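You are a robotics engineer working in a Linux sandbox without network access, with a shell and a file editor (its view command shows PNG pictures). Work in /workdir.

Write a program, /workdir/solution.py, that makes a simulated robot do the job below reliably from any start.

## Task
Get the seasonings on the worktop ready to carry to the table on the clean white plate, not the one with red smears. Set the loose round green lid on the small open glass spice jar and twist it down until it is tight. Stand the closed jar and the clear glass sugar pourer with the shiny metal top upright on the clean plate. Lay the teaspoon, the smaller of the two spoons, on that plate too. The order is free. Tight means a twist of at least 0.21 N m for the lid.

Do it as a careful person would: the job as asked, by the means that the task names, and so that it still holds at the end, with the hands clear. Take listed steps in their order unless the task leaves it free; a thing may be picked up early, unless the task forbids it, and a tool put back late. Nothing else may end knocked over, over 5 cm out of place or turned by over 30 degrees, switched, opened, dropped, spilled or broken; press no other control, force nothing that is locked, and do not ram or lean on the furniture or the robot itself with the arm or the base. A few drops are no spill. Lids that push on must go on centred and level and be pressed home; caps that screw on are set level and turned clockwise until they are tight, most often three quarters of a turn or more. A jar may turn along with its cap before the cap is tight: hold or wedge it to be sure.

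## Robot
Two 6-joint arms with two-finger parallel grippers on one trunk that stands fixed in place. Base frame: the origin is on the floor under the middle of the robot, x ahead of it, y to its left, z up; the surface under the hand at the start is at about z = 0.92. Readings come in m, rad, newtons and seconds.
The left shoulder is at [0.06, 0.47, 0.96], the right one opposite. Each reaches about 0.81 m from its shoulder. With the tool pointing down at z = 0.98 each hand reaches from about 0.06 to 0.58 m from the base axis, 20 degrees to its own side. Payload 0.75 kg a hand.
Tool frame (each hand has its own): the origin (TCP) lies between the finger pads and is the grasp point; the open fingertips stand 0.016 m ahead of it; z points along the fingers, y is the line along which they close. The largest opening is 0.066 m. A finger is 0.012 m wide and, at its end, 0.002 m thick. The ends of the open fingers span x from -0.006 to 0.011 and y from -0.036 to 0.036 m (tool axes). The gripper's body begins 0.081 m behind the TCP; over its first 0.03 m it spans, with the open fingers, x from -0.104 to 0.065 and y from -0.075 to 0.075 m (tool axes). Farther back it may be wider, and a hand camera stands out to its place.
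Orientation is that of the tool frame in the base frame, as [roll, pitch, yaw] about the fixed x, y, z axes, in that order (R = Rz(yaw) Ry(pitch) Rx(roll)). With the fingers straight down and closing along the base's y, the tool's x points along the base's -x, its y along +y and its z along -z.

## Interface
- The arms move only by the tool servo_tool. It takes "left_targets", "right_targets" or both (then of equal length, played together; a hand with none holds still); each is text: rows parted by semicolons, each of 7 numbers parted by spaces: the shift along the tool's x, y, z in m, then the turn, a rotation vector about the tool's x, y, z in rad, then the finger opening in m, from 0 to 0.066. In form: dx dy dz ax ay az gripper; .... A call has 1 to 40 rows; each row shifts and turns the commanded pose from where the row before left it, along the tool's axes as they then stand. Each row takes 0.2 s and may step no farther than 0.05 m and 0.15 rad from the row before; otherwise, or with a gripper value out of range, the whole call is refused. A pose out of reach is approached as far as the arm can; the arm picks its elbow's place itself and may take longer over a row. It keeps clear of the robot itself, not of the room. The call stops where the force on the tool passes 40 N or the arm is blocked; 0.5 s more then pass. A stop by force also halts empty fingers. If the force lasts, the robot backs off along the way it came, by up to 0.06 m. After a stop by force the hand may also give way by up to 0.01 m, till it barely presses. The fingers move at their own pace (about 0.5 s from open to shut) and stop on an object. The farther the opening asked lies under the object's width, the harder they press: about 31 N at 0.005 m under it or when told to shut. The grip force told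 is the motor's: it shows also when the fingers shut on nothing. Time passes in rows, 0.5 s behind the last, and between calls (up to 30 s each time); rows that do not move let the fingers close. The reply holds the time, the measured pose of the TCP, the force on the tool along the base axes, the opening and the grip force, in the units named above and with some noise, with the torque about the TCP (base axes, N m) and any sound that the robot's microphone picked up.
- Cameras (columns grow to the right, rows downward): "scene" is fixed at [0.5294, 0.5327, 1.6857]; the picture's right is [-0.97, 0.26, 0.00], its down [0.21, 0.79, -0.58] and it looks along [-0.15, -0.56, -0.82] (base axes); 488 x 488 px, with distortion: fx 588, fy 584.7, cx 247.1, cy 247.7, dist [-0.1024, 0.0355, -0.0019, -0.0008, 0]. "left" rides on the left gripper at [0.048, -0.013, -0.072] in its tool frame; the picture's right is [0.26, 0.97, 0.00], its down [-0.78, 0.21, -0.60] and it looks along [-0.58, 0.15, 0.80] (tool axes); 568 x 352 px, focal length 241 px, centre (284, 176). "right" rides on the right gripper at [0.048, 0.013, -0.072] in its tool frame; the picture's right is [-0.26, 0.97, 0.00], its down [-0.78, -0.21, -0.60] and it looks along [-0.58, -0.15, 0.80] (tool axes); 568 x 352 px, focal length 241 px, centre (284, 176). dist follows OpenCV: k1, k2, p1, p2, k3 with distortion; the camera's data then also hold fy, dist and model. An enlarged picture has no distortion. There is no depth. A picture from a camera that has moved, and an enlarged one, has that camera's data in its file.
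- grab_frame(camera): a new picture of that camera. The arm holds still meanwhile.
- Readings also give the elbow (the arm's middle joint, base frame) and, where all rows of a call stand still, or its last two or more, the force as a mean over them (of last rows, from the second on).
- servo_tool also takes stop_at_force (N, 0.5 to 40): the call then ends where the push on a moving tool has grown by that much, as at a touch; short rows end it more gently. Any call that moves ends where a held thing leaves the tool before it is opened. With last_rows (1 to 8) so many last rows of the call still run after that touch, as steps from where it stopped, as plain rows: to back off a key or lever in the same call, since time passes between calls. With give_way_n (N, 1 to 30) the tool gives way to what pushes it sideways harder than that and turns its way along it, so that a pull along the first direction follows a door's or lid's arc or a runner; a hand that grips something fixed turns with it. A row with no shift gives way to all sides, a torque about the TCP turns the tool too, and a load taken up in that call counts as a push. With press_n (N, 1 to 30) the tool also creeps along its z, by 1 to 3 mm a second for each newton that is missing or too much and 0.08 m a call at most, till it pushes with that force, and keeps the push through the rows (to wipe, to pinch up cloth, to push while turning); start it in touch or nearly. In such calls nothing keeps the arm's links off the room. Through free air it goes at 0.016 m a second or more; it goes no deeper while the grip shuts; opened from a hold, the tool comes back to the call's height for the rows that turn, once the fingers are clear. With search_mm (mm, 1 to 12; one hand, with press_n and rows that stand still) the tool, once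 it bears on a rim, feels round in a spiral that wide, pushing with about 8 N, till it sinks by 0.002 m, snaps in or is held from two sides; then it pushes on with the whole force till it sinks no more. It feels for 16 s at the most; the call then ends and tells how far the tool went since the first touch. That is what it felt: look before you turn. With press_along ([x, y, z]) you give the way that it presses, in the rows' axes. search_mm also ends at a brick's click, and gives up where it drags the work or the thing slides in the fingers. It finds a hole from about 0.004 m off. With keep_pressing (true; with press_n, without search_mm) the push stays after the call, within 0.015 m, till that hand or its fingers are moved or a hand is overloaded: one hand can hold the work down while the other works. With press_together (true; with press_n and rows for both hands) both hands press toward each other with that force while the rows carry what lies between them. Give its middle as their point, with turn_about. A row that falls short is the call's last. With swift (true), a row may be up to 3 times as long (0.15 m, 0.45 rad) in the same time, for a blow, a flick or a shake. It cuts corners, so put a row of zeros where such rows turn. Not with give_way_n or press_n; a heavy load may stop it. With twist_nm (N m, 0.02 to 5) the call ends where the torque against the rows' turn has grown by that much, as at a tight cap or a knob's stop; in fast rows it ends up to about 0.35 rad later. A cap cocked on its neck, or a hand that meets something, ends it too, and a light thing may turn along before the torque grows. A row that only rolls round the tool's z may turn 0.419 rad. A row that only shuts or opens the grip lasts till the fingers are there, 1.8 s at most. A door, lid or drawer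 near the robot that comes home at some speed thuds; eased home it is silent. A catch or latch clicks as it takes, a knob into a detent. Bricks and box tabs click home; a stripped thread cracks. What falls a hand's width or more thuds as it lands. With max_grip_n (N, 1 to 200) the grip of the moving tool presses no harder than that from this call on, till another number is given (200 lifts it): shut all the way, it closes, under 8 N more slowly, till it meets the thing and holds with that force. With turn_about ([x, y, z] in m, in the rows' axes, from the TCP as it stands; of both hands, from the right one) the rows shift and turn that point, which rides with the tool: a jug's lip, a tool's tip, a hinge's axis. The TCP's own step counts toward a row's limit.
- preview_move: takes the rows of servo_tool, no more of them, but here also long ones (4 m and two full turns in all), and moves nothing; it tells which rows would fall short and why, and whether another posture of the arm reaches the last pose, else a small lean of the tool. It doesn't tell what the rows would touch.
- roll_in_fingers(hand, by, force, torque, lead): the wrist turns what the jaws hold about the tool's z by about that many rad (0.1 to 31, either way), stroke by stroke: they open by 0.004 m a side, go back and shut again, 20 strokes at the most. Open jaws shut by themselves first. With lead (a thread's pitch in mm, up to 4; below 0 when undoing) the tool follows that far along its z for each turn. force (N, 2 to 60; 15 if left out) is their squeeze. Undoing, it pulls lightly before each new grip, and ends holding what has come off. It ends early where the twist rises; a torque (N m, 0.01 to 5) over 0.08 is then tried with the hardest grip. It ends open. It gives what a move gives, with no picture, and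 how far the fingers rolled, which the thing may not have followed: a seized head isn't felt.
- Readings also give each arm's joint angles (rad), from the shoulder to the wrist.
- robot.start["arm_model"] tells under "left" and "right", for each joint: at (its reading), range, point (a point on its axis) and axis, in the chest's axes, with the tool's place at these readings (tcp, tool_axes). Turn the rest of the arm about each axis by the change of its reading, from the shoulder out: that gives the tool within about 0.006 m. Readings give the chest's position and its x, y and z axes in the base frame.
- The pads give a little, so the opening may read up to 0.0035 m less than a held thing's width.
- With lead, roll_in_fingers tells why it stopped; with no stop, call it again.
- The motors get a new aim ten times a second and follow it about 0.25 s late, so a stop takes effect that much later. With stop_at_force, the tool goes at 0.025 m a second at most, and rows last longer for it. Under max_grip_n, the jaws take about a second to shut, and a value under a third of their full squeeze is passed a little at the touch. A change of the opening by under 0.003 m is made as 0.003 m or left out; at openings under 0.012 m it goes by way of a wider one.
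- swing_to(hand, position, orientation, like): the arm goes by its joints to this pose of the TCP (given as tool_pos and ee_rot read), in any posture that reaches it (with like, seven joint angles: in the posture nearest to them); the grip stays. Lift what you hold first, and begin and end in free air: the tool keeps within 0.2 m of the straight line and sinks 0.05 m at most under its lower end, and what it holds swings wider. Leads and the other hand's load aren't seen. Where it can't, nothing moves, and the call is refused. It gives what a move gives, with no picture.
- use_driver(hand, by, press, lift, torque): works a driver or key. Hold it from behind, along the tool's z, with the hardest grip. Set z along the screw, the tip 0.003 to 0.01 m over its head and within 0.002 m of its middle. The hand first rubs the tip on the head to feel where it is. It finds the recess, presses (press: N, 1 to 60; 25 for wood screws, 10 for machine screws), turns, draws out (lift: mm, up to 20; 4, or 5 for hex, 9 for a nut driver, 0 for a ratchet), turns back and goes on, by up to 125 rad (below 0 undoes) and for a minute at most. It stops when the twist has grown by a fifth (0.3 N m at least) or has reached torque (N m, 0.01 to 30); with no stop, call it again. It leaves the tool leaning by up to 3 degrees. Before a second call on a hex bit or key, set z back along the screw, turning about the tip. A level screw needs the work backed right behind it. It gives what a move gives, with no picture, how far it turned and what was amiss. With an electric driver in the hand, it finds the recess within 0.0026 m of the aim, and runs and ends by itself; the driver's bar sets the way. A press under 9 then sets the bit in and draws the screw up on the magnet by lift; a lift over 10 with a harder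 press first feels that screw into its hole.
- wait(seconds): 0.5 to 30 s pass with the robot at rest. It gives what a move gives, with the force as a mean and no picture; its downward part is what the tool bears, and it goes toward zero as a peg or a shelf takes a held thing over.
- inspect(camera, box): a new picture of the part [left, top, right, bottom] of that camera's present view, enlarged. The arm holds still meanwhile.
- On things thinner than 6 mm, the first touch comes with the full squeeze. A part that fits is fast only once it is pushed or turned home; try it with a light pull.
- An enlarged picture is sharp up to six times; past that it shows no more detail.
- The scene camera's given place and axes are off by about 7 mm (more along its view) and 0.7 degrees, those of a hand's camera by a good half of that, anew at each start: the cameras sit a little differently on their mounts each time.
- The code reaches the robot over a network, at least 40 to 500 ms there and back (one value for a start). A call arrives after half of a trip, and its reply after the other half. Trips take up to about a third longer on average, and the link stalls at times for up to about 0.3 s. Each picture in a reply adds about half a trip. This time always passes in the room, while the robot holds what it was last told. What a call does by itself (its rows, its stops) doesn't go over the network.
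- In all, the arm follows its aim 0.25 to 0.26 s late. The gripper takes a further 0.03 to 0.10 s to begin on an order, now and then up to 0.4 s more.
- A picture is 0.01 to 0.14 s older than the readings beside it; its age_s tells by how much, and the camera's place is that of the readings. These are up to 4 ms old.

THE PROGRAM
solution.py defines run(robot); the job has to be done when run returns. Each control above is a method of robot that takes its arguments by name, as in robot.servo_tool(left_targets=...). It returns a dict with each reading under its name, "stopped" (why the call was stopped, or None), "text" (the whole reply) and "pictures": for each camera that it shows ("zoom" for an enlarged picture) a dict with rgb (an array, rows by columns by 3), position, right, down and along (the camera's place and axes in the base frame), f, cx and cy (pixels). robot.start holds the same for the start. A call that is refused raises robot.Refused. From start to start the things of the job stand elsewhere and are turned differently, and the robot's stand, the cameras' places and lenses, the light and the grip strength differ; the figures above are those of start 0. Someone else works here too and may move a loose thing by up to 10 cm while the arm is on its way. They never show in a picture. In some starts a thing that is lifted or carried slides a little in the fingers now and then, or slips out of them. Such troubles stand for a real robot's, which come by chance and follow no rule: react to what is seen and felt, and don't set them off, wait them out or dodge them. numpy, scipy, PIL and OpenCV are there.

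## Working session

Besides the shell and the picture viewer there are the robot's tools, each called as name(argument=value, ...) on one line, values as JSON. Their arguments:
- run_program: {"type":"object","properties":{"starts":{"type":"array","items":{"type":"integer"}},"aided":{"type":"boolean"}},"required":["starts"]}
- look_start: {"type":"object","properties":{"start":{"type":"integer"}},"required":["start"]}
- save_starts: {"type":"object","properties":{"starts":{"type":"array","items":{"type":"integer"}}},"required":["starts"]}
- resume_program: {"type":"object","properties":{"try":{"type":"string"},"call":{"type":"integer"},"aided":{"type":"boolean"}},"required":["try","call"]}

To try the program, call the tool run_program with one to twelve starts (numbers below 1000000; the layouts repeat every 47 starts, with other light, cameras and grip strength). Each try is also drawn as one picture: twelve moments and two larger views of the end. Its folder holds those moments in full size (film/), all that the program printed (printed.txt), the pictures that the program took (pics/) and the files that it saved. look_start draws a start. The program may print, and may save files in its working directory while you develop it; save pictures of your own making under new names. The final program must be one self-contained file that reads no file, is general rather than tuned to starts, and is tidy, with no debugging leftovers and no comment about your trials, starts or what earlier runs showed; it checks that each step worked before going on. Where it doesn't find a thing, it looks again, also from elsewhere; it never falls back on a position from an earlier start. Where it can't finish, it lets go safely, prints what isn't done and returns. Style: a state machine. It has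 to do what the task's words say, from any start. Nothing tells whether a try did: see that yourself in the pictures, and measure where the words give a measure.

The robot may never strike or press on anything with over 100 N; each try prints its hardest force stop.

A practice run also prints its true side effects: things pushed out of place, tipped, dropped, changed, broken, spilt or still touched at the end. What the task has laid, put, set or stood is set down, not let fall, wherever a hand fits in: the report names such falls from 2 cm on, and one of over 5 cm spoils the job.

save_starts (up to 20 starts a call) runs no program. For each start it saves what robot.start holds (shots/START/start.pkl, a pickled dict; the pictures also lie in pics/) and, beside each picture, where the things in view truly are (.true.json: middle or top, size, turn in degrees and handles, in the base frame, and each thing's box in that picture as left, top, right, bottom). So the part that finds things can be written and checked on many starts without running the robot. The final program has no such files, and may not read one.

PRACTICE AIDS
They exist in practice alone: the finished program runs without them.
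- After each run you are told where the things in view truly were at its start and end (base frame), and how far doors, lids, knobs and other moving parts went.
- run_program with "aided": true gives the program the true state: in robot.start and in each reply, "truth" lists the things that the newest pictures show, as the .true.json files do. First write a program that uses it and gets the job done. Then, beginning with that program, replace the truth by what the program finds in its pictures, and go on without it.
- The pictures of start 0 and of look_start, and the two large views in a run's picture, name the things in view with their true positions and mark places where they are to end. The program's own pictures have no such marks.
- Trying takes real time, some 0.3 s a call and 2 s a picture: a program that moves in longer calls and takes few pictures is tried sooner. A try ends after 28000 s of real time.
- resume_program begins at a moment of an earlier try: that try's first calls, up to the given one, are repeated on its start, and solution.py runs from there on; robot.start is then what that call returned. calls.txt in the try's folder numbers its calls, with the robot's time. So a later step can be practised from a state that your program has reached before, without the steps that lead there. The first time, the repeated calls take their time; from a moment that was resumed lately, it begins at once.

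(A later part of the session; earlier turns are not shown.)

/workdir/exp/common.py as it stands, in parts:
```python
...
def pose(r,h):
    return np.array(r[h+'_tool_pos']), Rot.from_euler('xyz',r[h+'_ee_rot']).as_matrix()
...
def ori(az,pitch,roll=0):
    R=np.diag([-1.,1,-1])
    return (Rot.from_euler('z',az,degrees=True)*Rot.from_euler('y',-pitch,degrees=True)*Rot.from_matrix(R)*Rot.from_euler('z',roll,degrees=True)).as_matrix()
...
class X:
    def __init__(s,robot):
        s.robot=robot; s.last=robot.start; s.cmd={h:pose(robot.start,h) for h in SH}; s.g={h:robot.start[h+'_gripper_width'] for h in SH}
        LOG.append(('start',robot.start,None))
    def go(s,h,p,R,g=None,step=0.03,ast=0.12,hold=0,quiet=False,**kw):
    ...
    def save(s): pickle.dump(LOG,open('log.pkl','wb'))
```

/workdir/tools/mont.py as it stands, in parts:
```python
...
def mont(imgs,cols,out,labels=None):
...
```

```bash
cd /workdir; cut -c1-150 runs/004_start14/printed.txt | head -26; python3 -c "
import pickle
L=pickle.load(open('runs/004_start14/log.pkl','rb'))
for t,r,e in L:
    if t=='go':
        ex=[l for l in r['text'].split('\n') if not any(l.startswith(k) for k in ['left_','right_','clock','chest'])]
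        print(r['clock'],ex, r[e[0]+'_joint angles'])
print([k for k in r])
" | cut -c1-330 | sed -n '1,8p;22,28p;35,42p'
```

```text
t 4.0 go left [0.16 0.62 1.2 ] err mm [-2.6  0.6 -6.5] deg [-1.52 -0.17  0.03] F [-3.7, -7.5, -11.0] T [-0.24, 0.25, 0.06] w 0.066 0.1 None
t 8.3 go right [ 0.16 -0.62  1.2 ] err mm [-3.1  0.2 -5.6] deg [ 1.58 -0.29 -0.09] F [-3.4, 6.9, -10.6] T [0.29, 0.25, -0.05] w 0.066 0.0 None
t 14.3 go right [ 0.33 -0.3   1.2 ] err mm [-1.1 -4.2  1.1] deg [ 0.78 -0.23  0.09] F [-10.7, -7.9, -15.7] T [0.28, -0.27, 0.09] w 0.066 0.1 None
t 16.6 go right [ 0.4  -0.3   1.12] err mm [-2.9 -2.3  6.4] deg [ 1.01 -0.52 -0.2 ] F [0.8, 0.8, 7.4] T [-0.11, 0.34, -0.01] w 0.066 0.2 None
t 19.1 go right [ 0.4  -0.15  1.12] err mm [ 0.6 -2.1  3.7] deg [ 0.61 -0.11  0.03] F [-18.4, -18.9, -16.5] T [0.36, -0.18, 0.11] w 0.066 0.1 None
t 20.9 go right [ 0.32 -0.05  1.12] err mm [ 10.  -15.8   4.2] deg [ 0.49 -0.23  0.03] F [-3.7, -6.0, -2.2] T [0.3, -0.13, 0.11] w 0.066 0.0 None
t 22.4 go right [ 0.32 -0.15  1.22] err mm [ 13.9  50.9 -72.1] deg [-0.61  0.52  0.09] F [11.8, 17.6, 8.4] T [0.33, -0.14, 0.02] w 0.066 0.0 None
t 25.1 go right [ 0.36 -0.15  1.12] err mm [ 10.8  48.4 -71.1] deg [-0.44  0.51  0.6 ] F [14.7, 18.3, 8.6] T [-0.22, 0.33, 0.05] w 0.066 0.0 None
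t 27.8 go right [ 0.36 -0.15  1.12] err mm [ 11.1  47.1 -70.9] deg [-0.64  0.62  0.38] F [6.6, 8.4, 1.1] T [0.25, -0.06, 0.06] w 0.066 0.0 None
t 31.7 go right [ 0.36 -0.15  1.12] err mm [ 10.9  46.5 -70.5] deg [-0.6   0.69 -0.37] F [-0.1, 0.4, -4.5] T [0.18, -0.31, -0.03] w 0.066 0.1 None
t 34.4 go right [ 0.36 -0.15  1.12] err mm [ 11.   45.8 -71.1] deg [-0.73  0.73 -0.49] F [-4.2, -5.3, -9.1] T [0.34, -0.15, -0.01] w 0.066 0.0 None
t 37.1 go right [ 0.36 -0.15  1.12] err mm [ 11.   46.3 -70. ] deg [-0.55  0.48 -0.21] F [-0.8, -0.1, -5.3] T [0.21, -0.33, -0.08] w 0.066 0.1 None
t 41.0 go right [ 0.36 -0.15  1.12] err mm [ 10.8  45.9 -69.1] deg [-0.38  0.69  0.15] F [1.2, 1.2, -3.0] T [0.0, 0.04, 0.03] w 0.066 0.0 None
t 44.1 go right [ 0.4  -0.1   1.12] err mm [ 11.6  46.2 -76.6] deg [-1.04  0.91 -0.01] F [11.6, 14.5, 3.5] T [-0.31, 0.17, -0.09] w 0.066 0.2 None
t 46.2 go right [ 0.45 -0.05  1.12] err mm [  8.3  42.9 -59.2] deg [ 0.14 -0.03  0.06] F [-14.0, -16.6, -6.9] T [-0.23, 0.31, 0.04] w 0.066 0.2 None
t 48.7 go right [ 0.36 -0.15  1.12] err mm [ 12.5  47.1 -72. ] deg [-0.68  0.6   0.04] F [12.6, 13.5, 4.1] T [-0.22, 0.34, -0.02] w 0.066 0.1 None
t 51.4 go right [ 0.36 -0.15  1.12] err mm [  8.   44.5 -58.8] deg [ 0.56 -0.57  0.17] F [-14.6, -18.0, -10.6] T [0.17, -0.33, -0.05] w 0.066 0.0 None
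t 52.9 go right [ 0.36 -0.15  1.14] err mm [  8.5  44.5 -63.1] deg [ 3.52 -3.01  0.12] F [-17.3, -19.3, -12.6] T [0.19, -0.27, -0.06] w 0.066 0.1 None
t 56.0 go right [ 0.36 -0.3   1.05] err mm [ 14.8  51.2 -81.5] deg [ 2.79 -1.71  0.36] F [13.1, 10.8, 1.4] T [-0.3, 0.27, 0.11] w 0.066 0.0 None
t 58.7 go right [ 0.33 -0.3   1.2 ] err mm [  8.8  42.  -85.1] deg [ 2.78 -1.49  0.01] F [1.3, 0.3, -7.9] T [0.29, -0.17, 0.05] w 0.066 0.0 None
t 62.1 go right [ 0.16 -0.62  1.2 ] err mm [   5.2   43.8 -100.4] deg [ 3.87 -3.49  0.15] F [-1.6, 2.0, 4.2] T [0.22, 0.15, 0.01] w 0.066 0.1 None
t 66.0 go left [0.33 0.3  1.2 ] err mm [-3.3  4.   1.7] deg [-0.78 -0.29 -0.09] F [-11.1, 7.8, -15.9] T [-0.25, -0.25, -0.11] w 0.066 0.1 None
t 68.3 go left [0.4  0.3  1.12] err mm [-3.  -0.9  5.7] deg [-1.01 -0.52  0.02] F [0.8, -1.9, 6.9] T [0.09, 0.34, 0.01] w 0.066 0.0 None
t 70.8 go left [0.4  0.15 1.12] err mm [-1.7  2.9  2.7] deg [-0.49 -0.11 -0.09] F [-19.3, 18.4, -16.4] T [-0.27, -0.2, -0.07] w 0.066 0.0 None
t 72.7 go left [0.32 0.05 1.12] err mm [ 4.9 11.2  2.1] deg [-0.38 -0.17 -0.21] F [-5.4, 9.9, -4.5] T [-0.31, -0.1, -0.11] w 0.066 0.0 None
t 74.2 go left [0.32 0.15 1.22] err mm [  6.3 -55.7 -74.3] deg [ 0.89  0.69 -0.04] F [13.2, -19.8, 10.5] T [-0.19, -0.1, -0.01] w 0.066 0.0 None
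4.0 ["left joints allow a turn about the tool's z of: [1.92, -4.014]"] [-1.014, -0.469, 0.0, 1.56, 0.019, 2.072, -1.007]
8.3 ["right joints allow a turn about the tool's z of: [4.014, -1.92]"] [-1.018, -0.469, 0.0, 1.557, 0.021, 2.077, -1.007]
14.3 ["right joints allow a turn about the tool's z of: [2.443, -3.491]"] [0.546, -0.038, 0.0, 1.127, 0.012, 2.042, 0.55]
16.6 ["right joints allow a turn about the tool's z of: [2.443, -3.491]"] [0.456, 0.077, 0.0, 1.253, 0.012, 1.798, 0.461]
19.1 ["right joints allow a turn about the tool's z of: [2.269, -3.665]"] [0.749, 0.482, 0.0, 0.66, 0.007, 1.993, 0.75]
20.9 ['right hand out of reach, approached as far as the arm can: row 5 (row 5: joint 5 at its end (1 is at the shoulder); short by 0.017 m and 0.0 rad)', "right joints allow a turn about the tool's z of: [1.92, -4.014]"] [0.981, 0.712, 0.0, 0.232, 0.003, 2.187, 0.981]
22.4 ['right hand out of reach, approached as far as the arm can: row 3 (row 3: joint 5 at its end (1 is at the shoulder); short by 0.028 m and 0.0 rad)', "right joints allow a turn about the tool's z of: [2.094, -3.84]"] [0.934, 0.609, 0.0, 0.335, 0.002, 2.21, 0.934]
25.1 ["right joints allow a turn about the tool's z of: [1.396, -4.538]"] [0.869, 0.466, 0.0, 0.946, 0.003, 1.742, 1.557]
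66.0 ["left joints allow a turn about the tool's z of: [3.491, -2.443]"] [0.55, -0.044, 0.0, 1.133, 0.01, 2.042, 0.553]
68.3 ["left joints allow a turn about the tool's z of: [3.491, -2.443]"] [0.463, 0.08, 0.0, 1.251, 0.012, 1.794, 0.466]
70.8 ["left joints allow a turn about the tool's z of: [3.665, -2.269]"] [0.75, 0.466, 0.0, 0.691, 0.007, 1.979, 0.75]
72.7 ['left hand out of reach, approached as far as the arm can: row 5 (row 5: joint 5 at its end (1 is at the shoulder); short by 0.009 m and 0.0 rad)', "left joints allow a turn about the tool's z of: [4.014, -1.92]"] [0.995, 0.702, 0.0, 0.262, 0.002, 2.171, 0.993]
74.2 ['left hand out of reach, approached as far as the arm can: row 3 (row 3: joint 5 at its end (1 is at the shoulder); short by 0.028 m and 0.0 rad)', "left joints allow a turn about the tool's z of: [4.014, -2.094]"] [0.953, 0.597, 0.0, 0.368, 0.002, 2.197, 0.955]
76.9 ["left joints allow a turn about the tool's z of: [3.142, -2.793]"] [0.885, 0.473, 0.0, 0.946, 0.003, 1.745, 0.187]
79.5 ["left joints allow a turn about the tool's z of: [2.443, -3.491]"] [0.885, 0.471, 0.0, 0.948, 0.0, 1.749, -0.511]
100.4 ["left joints allow a turn about the tool's z of: [3.142, -2.967]"] [0.901, 0.045, 0.0, 1.67, -0.061, 0.838, 0.108]
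103.1 ["left joints allow a turn about the tool's z of: [2.967, -2.967]"] [0.887, 0.431, 0.0, 0.965, -0.003, 1.733, 0.072]
104.6 ['left hand out of reach, approached as far as the arm can: row 3 (row 3: joint 5 at its end (1 is at the shoulder); short by 0.005 m and 0.07 rad)', "left joints allow a turn about the tool's z of: [2.967, -2.967]"] [0.88, 0.731, 0.0, 0.4, 0.012, 2.204, 0.065]
107.7 ["left joints allow a turn about the tool's z of: [3.665, -2.443]"] [0.62, 0.084, 0.0, 1.78, 0.023, 1.232, 0.607]
110.4 ["left joints allow a turn about the tool's z of: [3.665, -2.269]"] [0.66, -0.047, 0.0, 1.445, 0.017, 1.702, 0.658]
113.9 ["left joints allow a turn about the tool's z of: [2.094, -3.84]"] [-0.909, -0.7, 0.0, 2.033, 0.086, 1.822, -0.894]
['stopped', 'text', 'clock', 'left_tool_pos', 'left_ee_rot', 'left_contact_force', 'left_torque', 'left_gripper_width', 'left_gripper_force', 'left_joint angles', 'left_elbow', 'right_tool_pos', 'right_ee_rot', 'right_contact_force', 'right_torque', 'right_gripper_width', 'right_gripper_force', 'right_joint angles', 'right_elbow
```

```bash
cd /workdir; cat > tools/geo.py <<'E'
import numpy as np, cv2, pickle
from scipy.spatial.transform import Rotation as Rot
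class Cam:
    def __init__(s,p):
        s.rgb=p['rgb']; s.C=np.array(p['position'],float)
        R=np.array([p['right'],p['down'],p['along']],float).T
        u,_,vt=np.linalg.svd(R); s.R=u@vt
        s.K=np.array([[p['f'],0,p['cx']],[0,p.get('fy',p['f']),p['cy']],[0,0,1.]])
        s.dist=np.array(p['dist'],float) if 'dist' in p else None
    def project(s,P):
        q=(np.asarray(P)-s.C)@s.R
        x=q[...,0]/q[...,2]; y=q[...,1]/q[...,2]
        if s.dist is not None:
            k1,k2,p1,p2,k3=s.dist; r2=x*x+y*y; k=1+k1*r2+k2*r2**2+k3*r2**3
            x,y=x*k+2*p1*x*y+p2*(r2+2*x*x), y*k+p1*(r2+2*y*y)+2*p2*x*y
        return np.stack([s.K[0,0]*x+s.K[0,2],s.K[1,1]*y+s.K[1,2]],-1),q[...,2]
def grid(x0,x1,y0,y1,res,z=0.92):
    X,Y=np.meshgrid(np.arange(x0,x1,res),np.arange(y0,y1,res),indexing='ij')
    return np.stack([X,Y,np.full_like(X,z)],-1)
def ortho(c,G,img=None):
    uv,d=c.project(G); uv=uv.astype(np.float32); img=c.rgb if img is None else img
    h,w=img.shape[:2]
    ok=(d>0)&(uv[...,0]>=0)&(uv[...,0]<=w-1)&(uv[...,1]>=0)&(uv[...,1]<=h-1)
    o=cv2.remap(img,uv[...,0],uv[...,1],cv2.INTER_LINEAR); o[~ok]=0
    return o,ok
def bgr(i): return np.ascontiguousarray(i[...,::-1])
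E
cat > /tmp/a.py <<'E'
import sys; sys.path.insert(0,'/workdir/tools')
from geo import *; from mont import mont
L=pickle.load(open('/workdir/runs/004_start14/log.pkl','rb'))
pics=[(e,Cam(list(r['pictures'].values())[0])) for t,r,e in L if t=='pic']
G=grid(0.2,0.7,-0.5,0.4,0.001)
M=np.zeros(G.shape,np.uint8)
for e,c in pics[1:9]:
    o,ok=ortho(c,G); M[ok]=o[ok]
out=[bgr(M)]
for k in (9,10,11): out.append(bgr(ortho(pics[k][1],G)[0]))
mont(out,2,'/workdir/view/a.png')
E
python3 /tmp/a.py
```

```text
(no output)
```

View /workdir/view/a.png

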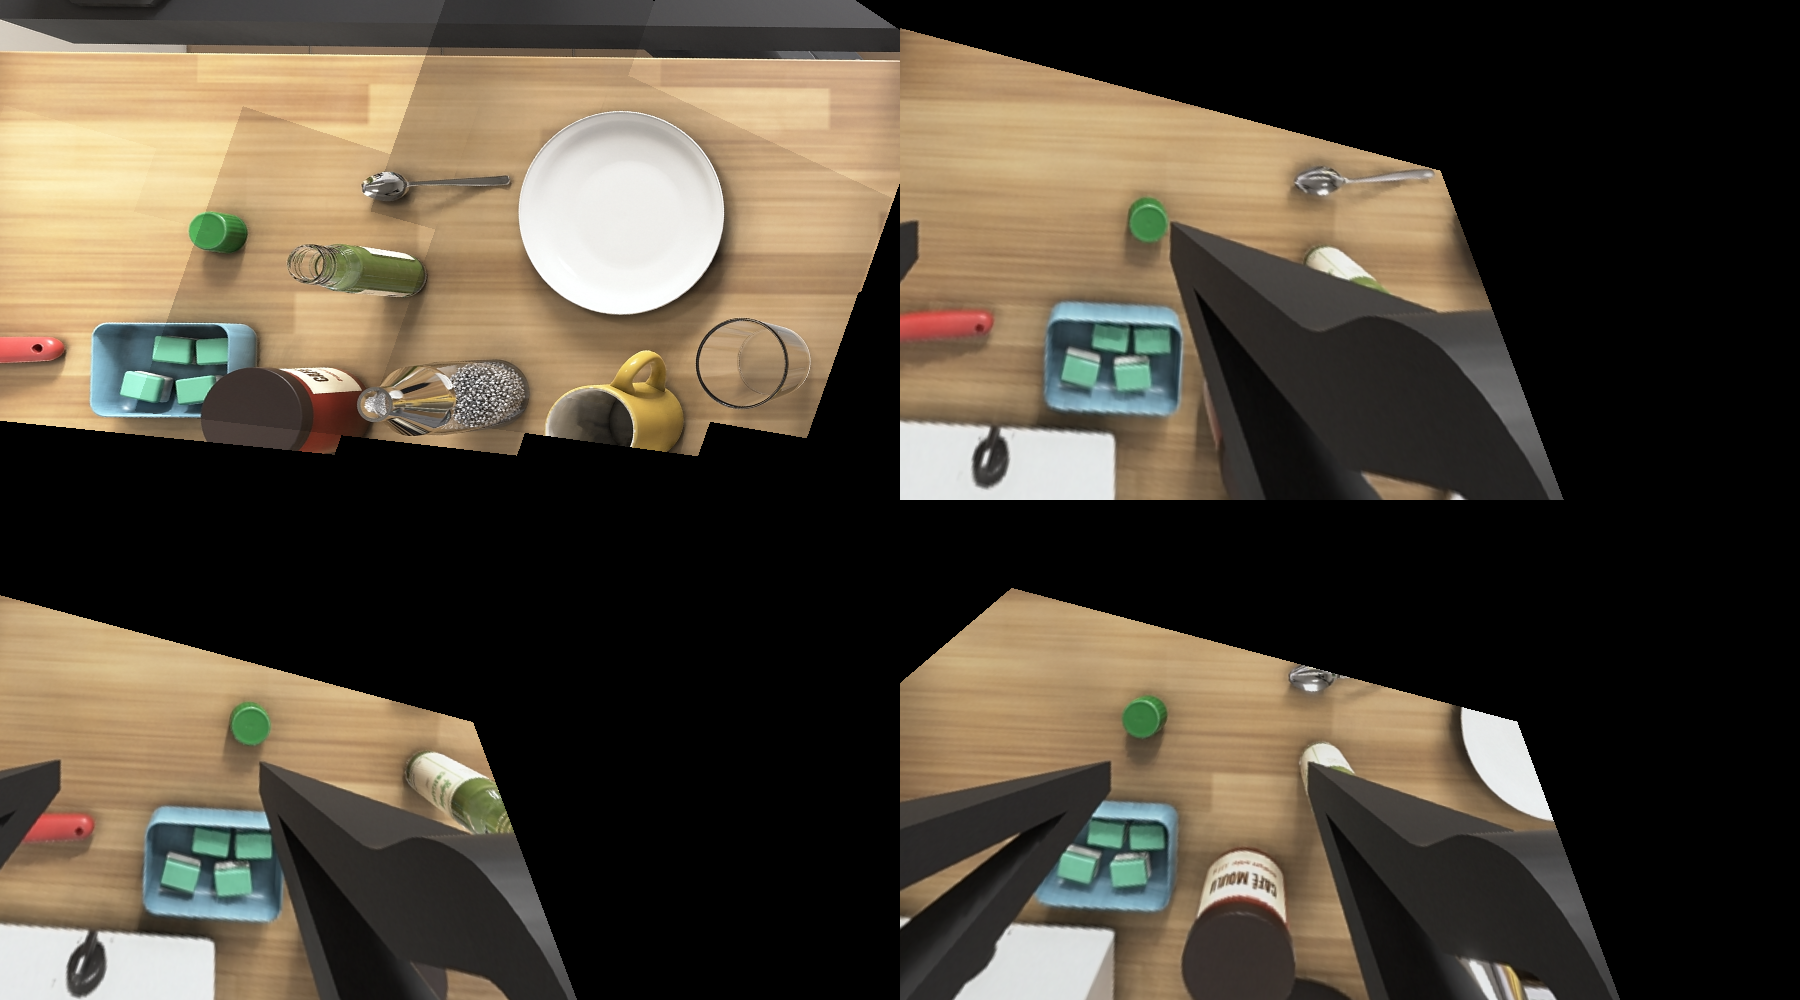

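```bash
cd /workdir; cat > tools/align.py <<'E'
from geo import *
import copy
def woodmask(rgb,ref=None,region=None):
    f=cv2.GaussianBlur(rgb.astype(np.float32),(0,0),1.0)+4
    a=np.log(f[...,0]/f[...,1]); b=np.log(f[...,2]/f[...,1])
    cand=(a>0.02)&(a<0.45)&(b<-0.12)&(b>-0.8)&(f[...,1]>45)
    if cand.sum()<200: return cand
    a0,b0=np.median(a[cand]),np.median(b[cand])
    return cand&(abs(a-a0)<0.13)&(abs(b-b0)<0.22)
def band(o,ok,s1,s2):
    g=np.log(o[...,1].astype(np.float32)+o[...,2]+10); m=ok.astype(np.float32)
    B=lambda x,s: cv2.GaussianBlur(x,(0,0),s)
    d=B(g*m,s1)/(B(m,s1)+1e-4)-B(g*m,s2)/(B(m,s2)+1e-4)
    n=np.sqrt(B(d*d*m,s2*2)/(B(m,s2*2)+1e-4)+1e-5)
    return d/n*m
def rect(c,G,er=3):
    o,ok=ortho(c,G); m,_=ortho(c,G,c.wood)
    m=cv2.erode(((m>127)&ok).astype(np.uint8),np.ones((2*er+1,2*er+1),np.uint8))>0
    return o,m
SC=[(2.0,8),(1.0,4)]
class Map:
    def __init__(s,cams,res=0.001,ext=(0.2,0.7,-0.55,0.55)):
        s.G=grid(*ext,res); s.res=res; s.ext=ext
        s.L=[np.zeros(s.G.shape[:2],np.float32) for _ in SC]; W=np.zeros(s.G.shape[:2],np.float32)
        for c in cams:
            c.wood=woodmask(c.rgb).astype(np.uint8)*255
            o,m=rect(c,s.G); w=np.minimum(cv2.distanceTransform(m.astype(np.uint8),cv2.DIST_L2,3),15)
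            for L,sc in zip(s.L,SC): L+=band(o,m,*sc)*w
            W+=w
        s.m=W>0; s.L=[L/(W+1e-6) for L in s.L]
def moved(c,d):
    c=copy.copy(c); c.C=c.C+d[:3]; c.R=Rot.from_rotvec(d[3:]).as_matrix()@c.R; return c
def matches(c,M,lev,rad,P=24,stride=24):
    o,m=rect(c,M.G); I=band(o,m,*SC[lev]); T=M.L[lev]
    out=[]
    H,W=m.shape
    for i in range(P+rad[0],H-P-rad[0],stride):
        for j in range(P+rad[1],W-P-rad[1],stride):
            if not m[i,j] or m[i-P:i+P,j-P:j+P].mean()<0.6 or M.m[i-P:i+P,j-P:j+P].mean()<0.6: continue
            r=cv2.matchTemplate(T[i-P-rad[0]:i+P+rad[0],j-P-rad[1]:j+P+rad[1]],I[i-P:i+P,j-P:j+P],cv2.TM_CCOEFF_NORMED)
            _,v,_,(b,a)=cv2.minMaxLoc(r)
            if v<0.5 or a in(0,r.shape[0]-1): continue
            da=0.5*(r[a-1,b]-r[a+1,b])/(r[a-1,b]-2*r[a,b]+r[a+1,b]-1e-9)
            if 2<=b<r.shape[1]-2:
                cy=-(r[a,b-2]-2*r[a,b]+r[a,b+2])/4; db=0.25*(r[a,b+2]-r[a,b-2])/(cy+1e-9)
            else: cy=0; db=0
            cx=-(r[a-1,b]-2*r[a,b]+r[a+1,b])
            p=M.G[i,j]; q=p+np.array([a+da-rad[0],b+np.clip(db,-1,1)-rad[1],0])*M.res
            out.append((*p,*q,v,cx,cy))
    return np.array(out).reshape(-1,9)
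def solve(c,c0,mt,s0):
    from scipy.optimize import least_squares
    rays=(mt[:,:3]-c.C)@c.R
    wy=np.sqrt(np.clip(mt[:,8]/mt[:,7],0,1))
    def res(d):
        k=moved(c,d); v=rays@k.R.T; p=k.C+v*((0.92-k.C[2])/v[:,2])[:,None]
        e=(p-mt[:,3:6])/s0
        return np.r_[e[:,0],e[:,1]*wy,(k.C-c0.C)/0.03,Rot.from_matrix(k.R@c0.R.T).as_rotvec()/0.1]
    r=least_squares(res,np.zeros(6),loss='cauchy',x_scale=0.01)
    n=len(mt)
    cov=np.linalg.inv(r.jac.T@r.jac)
    return moved(c,r.x),(abs(r.fun[:n])<2).mean(),np.sqrt(np.diag(cov))
def align(c0,M):
    c0.wood=woodmask(c0.rgb).astype(np.uint8)*255; c=c0
    for lev,rad,s in [(0,(25,25),0.003),(0,(10,20),0.001),(1,(4,12),0.0004),(1,(3,8),0.0003)]:
        mt=matches(c,M,lev,rad)
        if len(mt)<6: return None
        c,inl,sd=solve(c,c0,mt,s)
    return c,len(mt),inl,sd
E
cat > /tmp/a.py <<'E'
import sys; sys.path.insert(0,'/workdir/tools')
from align import *; from mont import mont
np.set_printoptions(suppress=True,linewidth=200)
L=pickle.load(open(sys.argv[1],'rb'))
pics=[(e,Cam(list(r['pictures'].values())[0])) for t,r,e in L if t=='pic']
M=Map([c for e,c in pics[1:9]])
cv2.imwrite('/workdir/view/a.png',np.vstack([np.clip(128+50*l,0,255) for l in M.L]).astype(np.uint8))
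for e,c in pics[9:]:
    r=align(c,M); h=e[0]
    if r is None: print(h,'fail'); continue
    k,n,inl,sd=r
    p=np.array(e[2][h+'_tool_pos']); R=Rot.from_euler('xyz',e[2][h+'_ee_rot']).as_matrix()
    D=k.R@c.R.T; pt=k.C+D@(p-c.C)
    print(h,np.round(e[2][h+'_joint angles'],2)[[0,1,3,4,5,6]],'n',n,'%.2f'%inl,'dTCP',np.round((pt-p)*1e3,1),'rot',np.round(Rot.from_matrix(D).as_rotvec(degrees=True),2),'sd',np.round(sd[:3]*1e3,1),np.round(np.degrees(sd[3:]),1))
E
time python3 /tmp/a.py runs/004_start14/log.pkl
```

```text
right [ 0.55 -0.04  1.13  0.01  2.04  0.55] n 148 0.99 dTCP [  6.3 -14.3   4. ] rot [-1.89 -2.05  1.36] sd [0.5 0.6 0.4] [0.1 0.1 0. ]
right [0.46 0.08 1.25 0.01 1.8  0.46] n 82 1.00 dTCP [  6.4 -16.9   5.1] rot [-2.02 -1.88  1.92] sd [0.6 1.  0.6] [0.2 0.1 0.1]
right [0.75 0.48 0.66 0.01 1.99 0.75] n 122 1.00 dTCP [  7.7 -12.8   4.2] rot [-1.54 -1.95  1.54] sd [0.6 0.5 0.6] [0.1 0.1 0. ]
right [0.98 0.71 0.23 0.   2.19 0.98] n 145 0.99 dTCP [ 7.1 -9.9  1.2] rot [-1.26 -2.3   1.04] sd [0.4 0.5 0.5] [0.1 0.1 0. ]
right [0.93 0.61 0.34 0.   2.21 0.93] n 155 0.98 dTCP [  6.1 -10.3   0.6] rot [-1.37 -2.42  1.07] sd [0.4 0.5 0.5] [0.1 0.1 0. ]
right [0.87 0.47 0.95 0.   1.74 1.56] n 126 1.00 dTCP [ 10.5 -16.3   2.2] rot [-1.64 -2.42  2.03] sd [0.2 0.4 0.2] [0.  0.1 0. ]
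right [0.87 0.47 0.95 0.   1.74 2.26] n 132 1.00 dTCP [ 10.6 -19.5   2.1] rot [-1.69 -2.13  2.14] sd [0.4 0.4 0.3] [0.1 0.1 0. ]
right [0.87 0.46 0.95 0.   1.74 0.87] n 85 0.98 dTCP [  8.  -12.5   2.5] rot [-1.46 -2.34  1.97] sd [0.3 0.5 0.3] [0.1 0.1 0. ]
right [0.87 0.46 0.95 0.   1.74 0.18] n 81 1.00 dTCP [ 3.7 -9.1  2.4] rot [-1.31 -2.21  1.85] sd [0.3 0.4 0.4] [0.1 0.1 0.1]
right [ 0.87  0.46  0.95  0.    1.74 -0.53] n 130 0.75 dTCP [  0.9 -12.    3.8] rot [-0.88 -1.61  2.1 ] sd [0.3 0.3 0.4] [0.  0.1 0. ]
right [0.86 0.46 0.95 0.   1.74 0.86] n 86 0.97 dTCP [  8.  -12.5   2.3] rot [-1.46 -2.33  1.98] sd [0.3 0.5 0.4] [0.1 0.1 0. ]
right [ 0.88  0.44  1.04 -0.02  1.34  0.05] n 48 1.00 dTCP [ 1.2 -9.9  6.7] rot [-2.07 -2.23  1.47] sd [0.5 0.7 1.1] [0.1 0.2 0.1]
right [ 0.87  0.51  0.96 -0.03  1.06  0.05] n 31 1.00 dTCP [ -0.3 -10.8   6.8] rot [-1.99 -2.59  1.61] sd [0.6 0.7 2.2] [0.3 0.3 0.2]
right [ 0.88  0.05  1.67 -0.04  0.83  0.08] n 65 0.86 dTCP [ -1.4 -10.9   7.8] rot [-2.09 -2.7   1.82] sd [0.4 0.5 0.7] [0.1 0.1 0.1]
right [0.87 0.43 0.96 0.   1.74 0.05] n 86 1.00 dTCP [ 2.5 -8.8  2.2] rot [-1.34 -2.39  1.81] sd [0.3 0.4 0.3] [0.1 0.1 0. ]
right [0.86 0.71 0.44 0.01 2.18 0.05] n 101 1.00 dTCP [ 1.8 -7.9  0.4] rot [-0.96 -2.12  1.4 ] sd [0.3 0.4 0.3] [0.1 0.1 0. ]
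right [0.6  0.09 1.77 0.03 1.23 0.58] n 45 1.00 dTCP [  7.5 -15.4   3.8] rot [-1.78 -2.12  2.8 ] sd [0.1 0.4 0.3] [0.1 0.1 0.1]
right [ 0.64 -0.05  1.44  0.02  1.7   0.64] n 135 0.99 dTCP [  7.4 -14.9   4.2] rot [-1.9  -2.21  1.94] sd [0.3 0.5 0.4] [0.1 0.1 0. ]
left [ 0.55 -0.04  1.13  0.01  2.04  0.55] n 100 0.97 dTCP [  5.9 -16.4   3.4] rot [-1.33  0.53  2.81] sd [0.7 0.6 0.6] [0.1 0.1 0. ]
left [0.46 0.08 1.25 0.01 1.79 0.47] n 56 1.00 dTCP [  4.6 -20.4   4.4] rot [-1.02  0.33  3.2 ] sd [0.9 0.8 0.6] [0.1 0.2 0.1]
left [0.75 0.47 0.69 0.01 1.98 0.75] n 84 0.96 dTCP [  4.1 -17.7   7.1] rot [-1.24  0.99  3.  ] sd [0.5 0.7 0.3] [0.1 0.1 0. ]
left [1.   0.7  0.26 0.   2.17 0.99] n 130 0.98 dTCP [  3.2 -19.8   6.1] rot [-0.8   0.65  2.97] sd [0.4 0.4 0.5] [0.1 0.1 0. ]
left [0.95 0.6  0.37 0.   2.2  0.96] n 121 0.93 dTCP [  3.4 -19.4   5.3] rot [-0.83  0.5   2.96] sd [0.5 0.5 0.5] [0.1 0.1 0. ]
left [0.88 0.47 0.95 0.   1.74 0.19] n 64 1.00 dTCP [  1.1 -20.3   5.3] rot [-0.54  0.08  3.34] sd [0.3 0.4 0.4] [0.1 0.1 0.1]
left [ 0.88  0.47  0.95  0.    1.75 -0.51] n 69 0.96 dTCP [  1.  -18.    5.6] rot [-0.55 -0.37  3.46] sd [0.4 0.6 0.4] [0.1 0.1 0. ]
left [0.88 0.47 0.95 0.   1.74 0.87] n 62 0.85 dTCP [  3.2 -21.4   8.3] rot [-0.81  1.    3.17] sd [0.3 0.7 0.5] [0.1 0.1 0. ]
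left [0.88 0.47 0.95 0.   1.74 1.57] n 61 1.00 dTCP [  5.9 -23.    5.7] rot [-0.97  0.58  3.33] sd [0.4 0.8 0.3] [0.1 0.1 0.1]
left [0.88 0.47 0.94 0.   1.75 2.27] n 77 1.00 dTCP [  8.7 -17.2   5.5] rot [-1.25  0.53  3.47] sd [0.5 0.5 0.3] [0.1 0.1 0. ]
left [0.88 0.47 0.95 0.   1.74 0.89] n 62 0.85 dTCP [  3.3 -20.8   8.2] rot [-0.91  1.04  3.09] sd [0.3 0.7 0.5] [0.1 0.1 0. ]
left [ 0.9   0.45  1.02 -0.03  1.35  0.07] n 65 0.95 dTCP [ -1.  -19.3   5.6] rot [-1.29  1.04  3.45] sd [0.3 0.4 0.6] [0.1 0.1 0.1]
left [ 0.89  0.51  0.96 -0.04  1.06  0.07] n 82 0.99 dTCP [ -2.  -19.    5.4] rot [-1.99  2.    3.03] sd [0.5 0.3 0.6] [0.1 0.1 0. ]
left [ 0.9   0.04  1.67 -0.06  0.84  0.11] n 109 0.97 dTCP [ -0.6 -18.1   3.6] rot [-2.09  1.64  3.1 ] sd [0.2 0.3 0.5] [0.  0.1 0. ]
left [ 0.89  0.43  0.96 -0.    1.73  0.07] n 72 0.96 dTCP [  0.7 -19.8   5.4] rot [-0.61  0.11  3.4 ] sd [0.3 0.4 0.4] [0.1 0.1 0.1]
left [0.88 0.73 0.4  0.01 2.2  0.06] n 82 0.96 dTCP [  1.  -19.4   4.9] rot [-0.14 -0.63  3.05] sd [0.4 0.5 0.3] [0.1 0.1 0.1]
left [0.62 0.08 1.78 0.02 1.23 0.61] n 46 1.00 dTCP [  5.2 -21.7   6.3] rot [-0.78  0.62  3.54] sd [0.2 0.5 0.4] [0.1 0.1 0.1]
left [ 0.66 -0.05  1.44  0.02  1.7   0.66] n 94 0.96 dTCP [  4.7 -18.1   5. ] rot [-1.32  0.63  2.97] sd [0.4 0.6 0.4] [0.1 0.1 0. ]
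real	0m16.412s
user	0m15.371s
sys	0m1.601s
```

View /workdir/view/a.png

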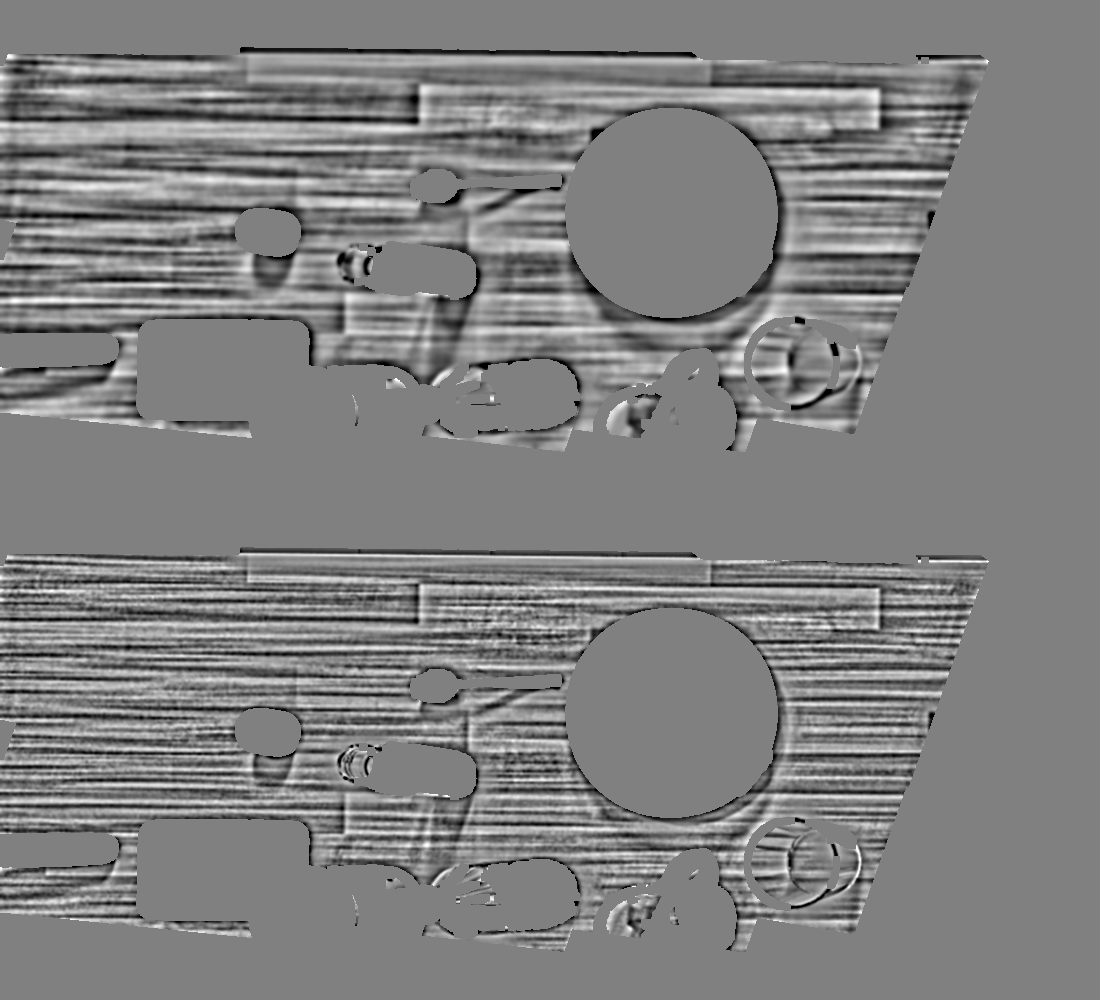

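```bash
cd /workdir; sed -i "s/s.g={h:robot.start\[h+'_gripper_width'\] for h in SH}/s.g={h:min(0.066,robot.start[h+'_gripper_width']) for h in SH}/" exp/common.py
cat > exp/e3.py <<'E'
def run(robot):
    x=X(robot); h='right'
    x.go('left',[0.2,0.4,1.2],ori(0,0),quiet=True)
    def show(r,tag):
        p,R=x.cmd[h]; pm,Rm=pose(r,h)
        print('t %.1f'%r['clock'],tag,'err',np.round((pm-p)*1e3,1),np.round(Rot.from_matrix(Rm@R.T).as_rotvec(degrees=True),2),'F',r[h+'_contact_force'])
    P=np.array([0.37,-0.15,1.09]); R=ori(0,0)
    x.go(h,P+[0,0,0.04],R); x.go(h,P,R)
    for k in [0.5,0.5,1,1,2,2,4,4]: show(robot.wait(seconds=k),'wait')
    for ax in range(3):
        for s in [1,1,1,1,1,-1,-1,-1,-1,-1]:
            P=P+np.eye(3)[ax]*s*0.002
            x.go(h,P,R,hold=3)
    print('slow up'); P=P+[0,0,0.02]; x.go(h,P,R,step=0.002)
    show(robot.wait(seconds=2),'wait')
    print('slow down'); P=P-[0,0,0.02]; x.go(h,P,R,step=0.002)
    show(robot.wait(seconds=2),'wait')
    print('dither')
    for amp in (0.008,0.004):
        x.go(h,P+[0.03,0,0.03],R,quiet=True); x.go(h,P,R)
        rows=[];prev=np.zeros(3)
        for k in range(16):
            a=amp*(1-k/15); o=a*np.array([np.cos(k*np.pi/2),np.sin(k*np.pi/2),(-1)**(k//2)])
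            rows.append('%.6f %.6f %.6f 0 0 0 0.066'%tuple(o-prev)); prev=o
        show(robot.servo_tool(right_targets='; '.join(rows)),'dither')
    P=np.array([0.35,-0.2,1.1])
    r=robot.swing_to(hand=h,position=list(P),orientation=list(Rot.from_matrix(R).as_euler('xyz'))); x.cmd[h]=(P,R); show(r,'swing'); print(r['text'][-300:])
    for k in [1,2,4]: show(robot.wait(seconds=k),'wait')
    r=robot.swing_to(hand=h,position=list(P+[0,0,0.003]),orientation=list(Rot.from_matrix(R).as_euler('xyz'))); x.cmd[h]=(P+[0,0,0.003],R); show(r,'swing')
    for k in [1,2,4]: show(robot.wait(seconds=k),'wait')
    print('touch')
    P=np.array([0.33,-0.2,0.96]); x.go(h,P,R,g=0.02,hold=5)
    r=x.go(h,P-[0,0,0.05],R,step=0.002,stop_at_force=4); print(r['text'][:200])
    for k in [1,2,4]: show(robot.wait(seconds=k),'wait')
    r=robot.servo_tool(right_targets='0 0 -0.03 0 0 0 0.02'); show(r,'up 30')
    for k in [1,2,4]: show(robot.wait(seconds=k),'wait')
    x.save()
E
cat exp/common.py exp/e3.py > solution.py
```

```text
(no output)
```

run_program(starts=[14])

```text
start 14: the program ran to its end; ended at 136 s after 68 calls; force stops 0; side effects: none; picture: runs/005_start14/film.png
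truly, at the start (base frame, m): teaspoon middle [0.38, -0.04, 0.927], turned -85.0 degrees; side plate middle [0.41, 0.15, 0.93], turned -90.0 degrees; spice jar middle [0.471, -0.073, 0.97], turned -8.0 degrees; sugar pourer middle [0.588, 0.019, 0.987], turned -167.0 degrees; lid middle [0.43, -0.25, 0.929], turned -90.0 degrees; coffee tin lid middle [0.605, -0.145, 0.988], turned -90.0 degrees; dishwasher tablet middle [0.547, -0.242, 0.931], turned -86.0 degrees; ground coffee tin middle [0.605, -0.145, 0.955], turned -90.0 degrees; tumbler middle [0.555, 0.295, 0.966], turned -90.0 degrees; dishwasher tablet middle [0.546, -0.283, 0.931], turned -96.0 degrees; mug middle [0.598, 0.175, 0.967], turned 155.0 degrees; tablet dish middle [0.565, -0.28, 0.934], turned -90.0 degrees; dishwasher tablet middle [0.585, -0.26, 0.931], turned -82.0 degrees; dishwasher tablet middle [0.582, -0.312, 0.931], turned -102.0 degrees; spoon middle [0.35, 0.55, 0.929], turned -90.0 degrees
truly, at the end (base frame, m): teaspoon middle [0.38, -0.04, 0.927], turned -85.0 degrees; side plate middle [0.41, 0.15, 0.93], turned -90.0 degrees; spice jar middle [0.471, -0.073, 0.97], turned -8.0 degrees; sugar pourer middle [0.588, 0.019, 0.987], turned -167.0 degrees; lid middle [0.43, -0.25, 0.929], turned -90.0 degrees; dishwasher tablet middle [0.547, -0.242, 0.931], turned -86.0 degrees; dishwasher tablet middle [0.546, -0.283, 0.931], turned -96.0 degrees; tablet dish middle [0.565, -0.28, 0.934], turned -90.0 degrees; dishwasher tablet middle [0.585, -0.26, 0.931], turned -82.0 degrees; dishwasher tablet middle [0.582, -0.312, 0.931], turned -102.0 degrees; ground coffee tin middle [0.605, -0.145, 0.955], turned -90.0 degrees; coffee tin lid middle [0.605, -0.145, 0.988], turned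 -90.0 degrees; spoon middle [0.35, 0.55, 0.929], turned -90.0 degrees; left hot plate heat dial middle [0.643, -0.39, 0.963], turned to 210.0 degrees (shut 210.0, open 0.0); kettle switch middle [0.693, -0.143, 0.958], turned to 0.0 degrees (shut 0.0, open 14.0); top drawer middle [0.514, 0.043, 0.724], slid to 0.0 (shut 0.0, open 0.585)
truly, parts that move: kettle switch turns from 0 (shut) to 14 (open) degrees: 0 at the start, 0 to 0 on the way, 0 at the end; left hot plate heat dial turns from 210 (shut) to 0 (open) degrees: 210 at the start, 210 to 210 on the way, 210 at the end; kettle lid turns from 0 (shut) to 82 (open) degrees: -0 at the start, -0 to -0 on the way, -0 at the end; top drawer slides from 0 (shut) to 585 (open) mm: 0 at the start, 0 to 0 on the way, 0 at the end
-0.15  1.09] err mm [  4.7   2.2 -10.1] deg [-0.78  1.09  0.1 ] F [16.9, 16.7, 9.5] T [-0.23, 0.18, 0.04] w 0.066 0.1 None
t 86.1 dither err [ 0.9  1.1 -4.7] [-0.21  0.52 -0.03] F [5.7, 6.4, 2.4]
t 88.2 go right [ 0.37 -0.15  1.09] err mm [  4.2   1.6 -10.2] deg [-0.78  1.09  0.1 ] F [17.3, 16.9, 9.7] T [-0.19, 0.17, 0.0] w 0.066 0.0 None
t 92.0 dither err [ 1.8  1.2 -7.6] [-0.49  0.8   0.09] F [8.1, 8.8, 5.4]
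t 93.2 swing err [  2.7   4.5 -15. ] [-1.58  1.72  0.11] F [14.8, 14.5, 8.6]
.5, 8.6]
right_torque: [-0.15, 0.33, -0.07]
right_gripper_width: 0.066
right_gripper_force: 0.0
right_joint angles: [0.754, 0.18, 0.0, 1.257, 0.0, 1.747, 0.75]
right_elbow: [0.142, -0.3931, 1.2451]
chest position: [0.0002, -0.0, 0.9599]
chest axes: [[1.0, 0.0, 0.0], [0.0, 1.0, 0.0], [0.0, 0.0, 1.0]]
t 94.8 wait err [  2.5   3.8 -15.5] [-1.7   1.78  0.06] F [12.9, 13.7, 7.3]
t 97.5 wait err [  2.4   3.5 -15.4] [-1.58  1.72 -0.01] F [12.2, 11.5, 6.0]
t 102.2 wait err [  2.4   2.9 -15. ] [-1.58  1.72 -0.01] F [9.0, 9.6, 5.0]
t 103.0 swing err [  1.9   2.4 -16.9] [-1.7   1.78  0.05] F [-1.1, -0.9, -10.1]
t 104.7 wait err [  1.7   2.3 -16. ] [-1.7   1.72  0.06] F [-0.6, 0.1, -6.7]
t 107.3 wait err [  1.7   1.9 -14.8] [-1.58  1.72  0.06] F [0.2, 1.4, -6.2]
t 112.0 wait err [  2.1   2.  -13.6] [-1.47  1.49  0.04] F [2.5, 2.4, -1.8]
touch
t 114.7 go right [ 0.33 -0.2   0.96] err mm [ 0.9 -1.9 -6.1] deg [-0.72  0.69  0.1 ] F [6.1, 4.9, 3.4] T [-0.28, 0.18, 0.02] w 0.0196 0.1 None
t 117.1 go right [ 0.33 -0.2   0.91] err mm [-1.5 -1.6 35.7] deg [-0.49  0.57  0.03] F [-5.6, -5.0, -2.9] T [0.15, -0.35, 0.02] w 0.0196 0.0 stopped in row 9 (right hand): the force on the tool changed by as much as was asked; the commanded pose now lies on the row's line, as far along as the tool got
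clock: 117.1
left_tool_pos: [0.1984, 0.4022, 1.1998]
left_ee_rot: [-3.131, 0.0, -3.136]
left_contact_force: [-0.1, 0.3, 0.2]
left_torque: [0.01, 0.0, 0.01]
left_gripper_width: 0.066
left_gripper_force
t 118.7 wait err [-1.6 -2.1 36.9] [-0.72  0.69  0.04] F [-7.4, -8.9, -4.2]
t 121.4 wait err [-1.4 -1.8 37.2] [-0.72  0.57  0.09] F [-4.9, -5.9, -2.2]
t 126.0 wait err [-1.4 -1.3 37.4] [-0.72  0.57  0.09] F [-4.4, -5.2, -0.1]
t 126.9 up 30 err [-2.3 -0.8 54.9] [-1.93  1.83  0.06] F [0.0, -0.7, -8.6]
t 128.6 wait err [-2.1 -0.7 56.5] [-1.87  1.72  0.06] F [1.4, 1.9, -7.0]
t 131.2 wait err [-1.9 -0.2 57.4] [-1.75  1.6   0.12] F [2.8, 2.1, -6.7]
t 135.8 wait err [-1.6  0.2 58.8] [-1.7   1.49  0.11] F [3.6, 4.0, -5.0]
```

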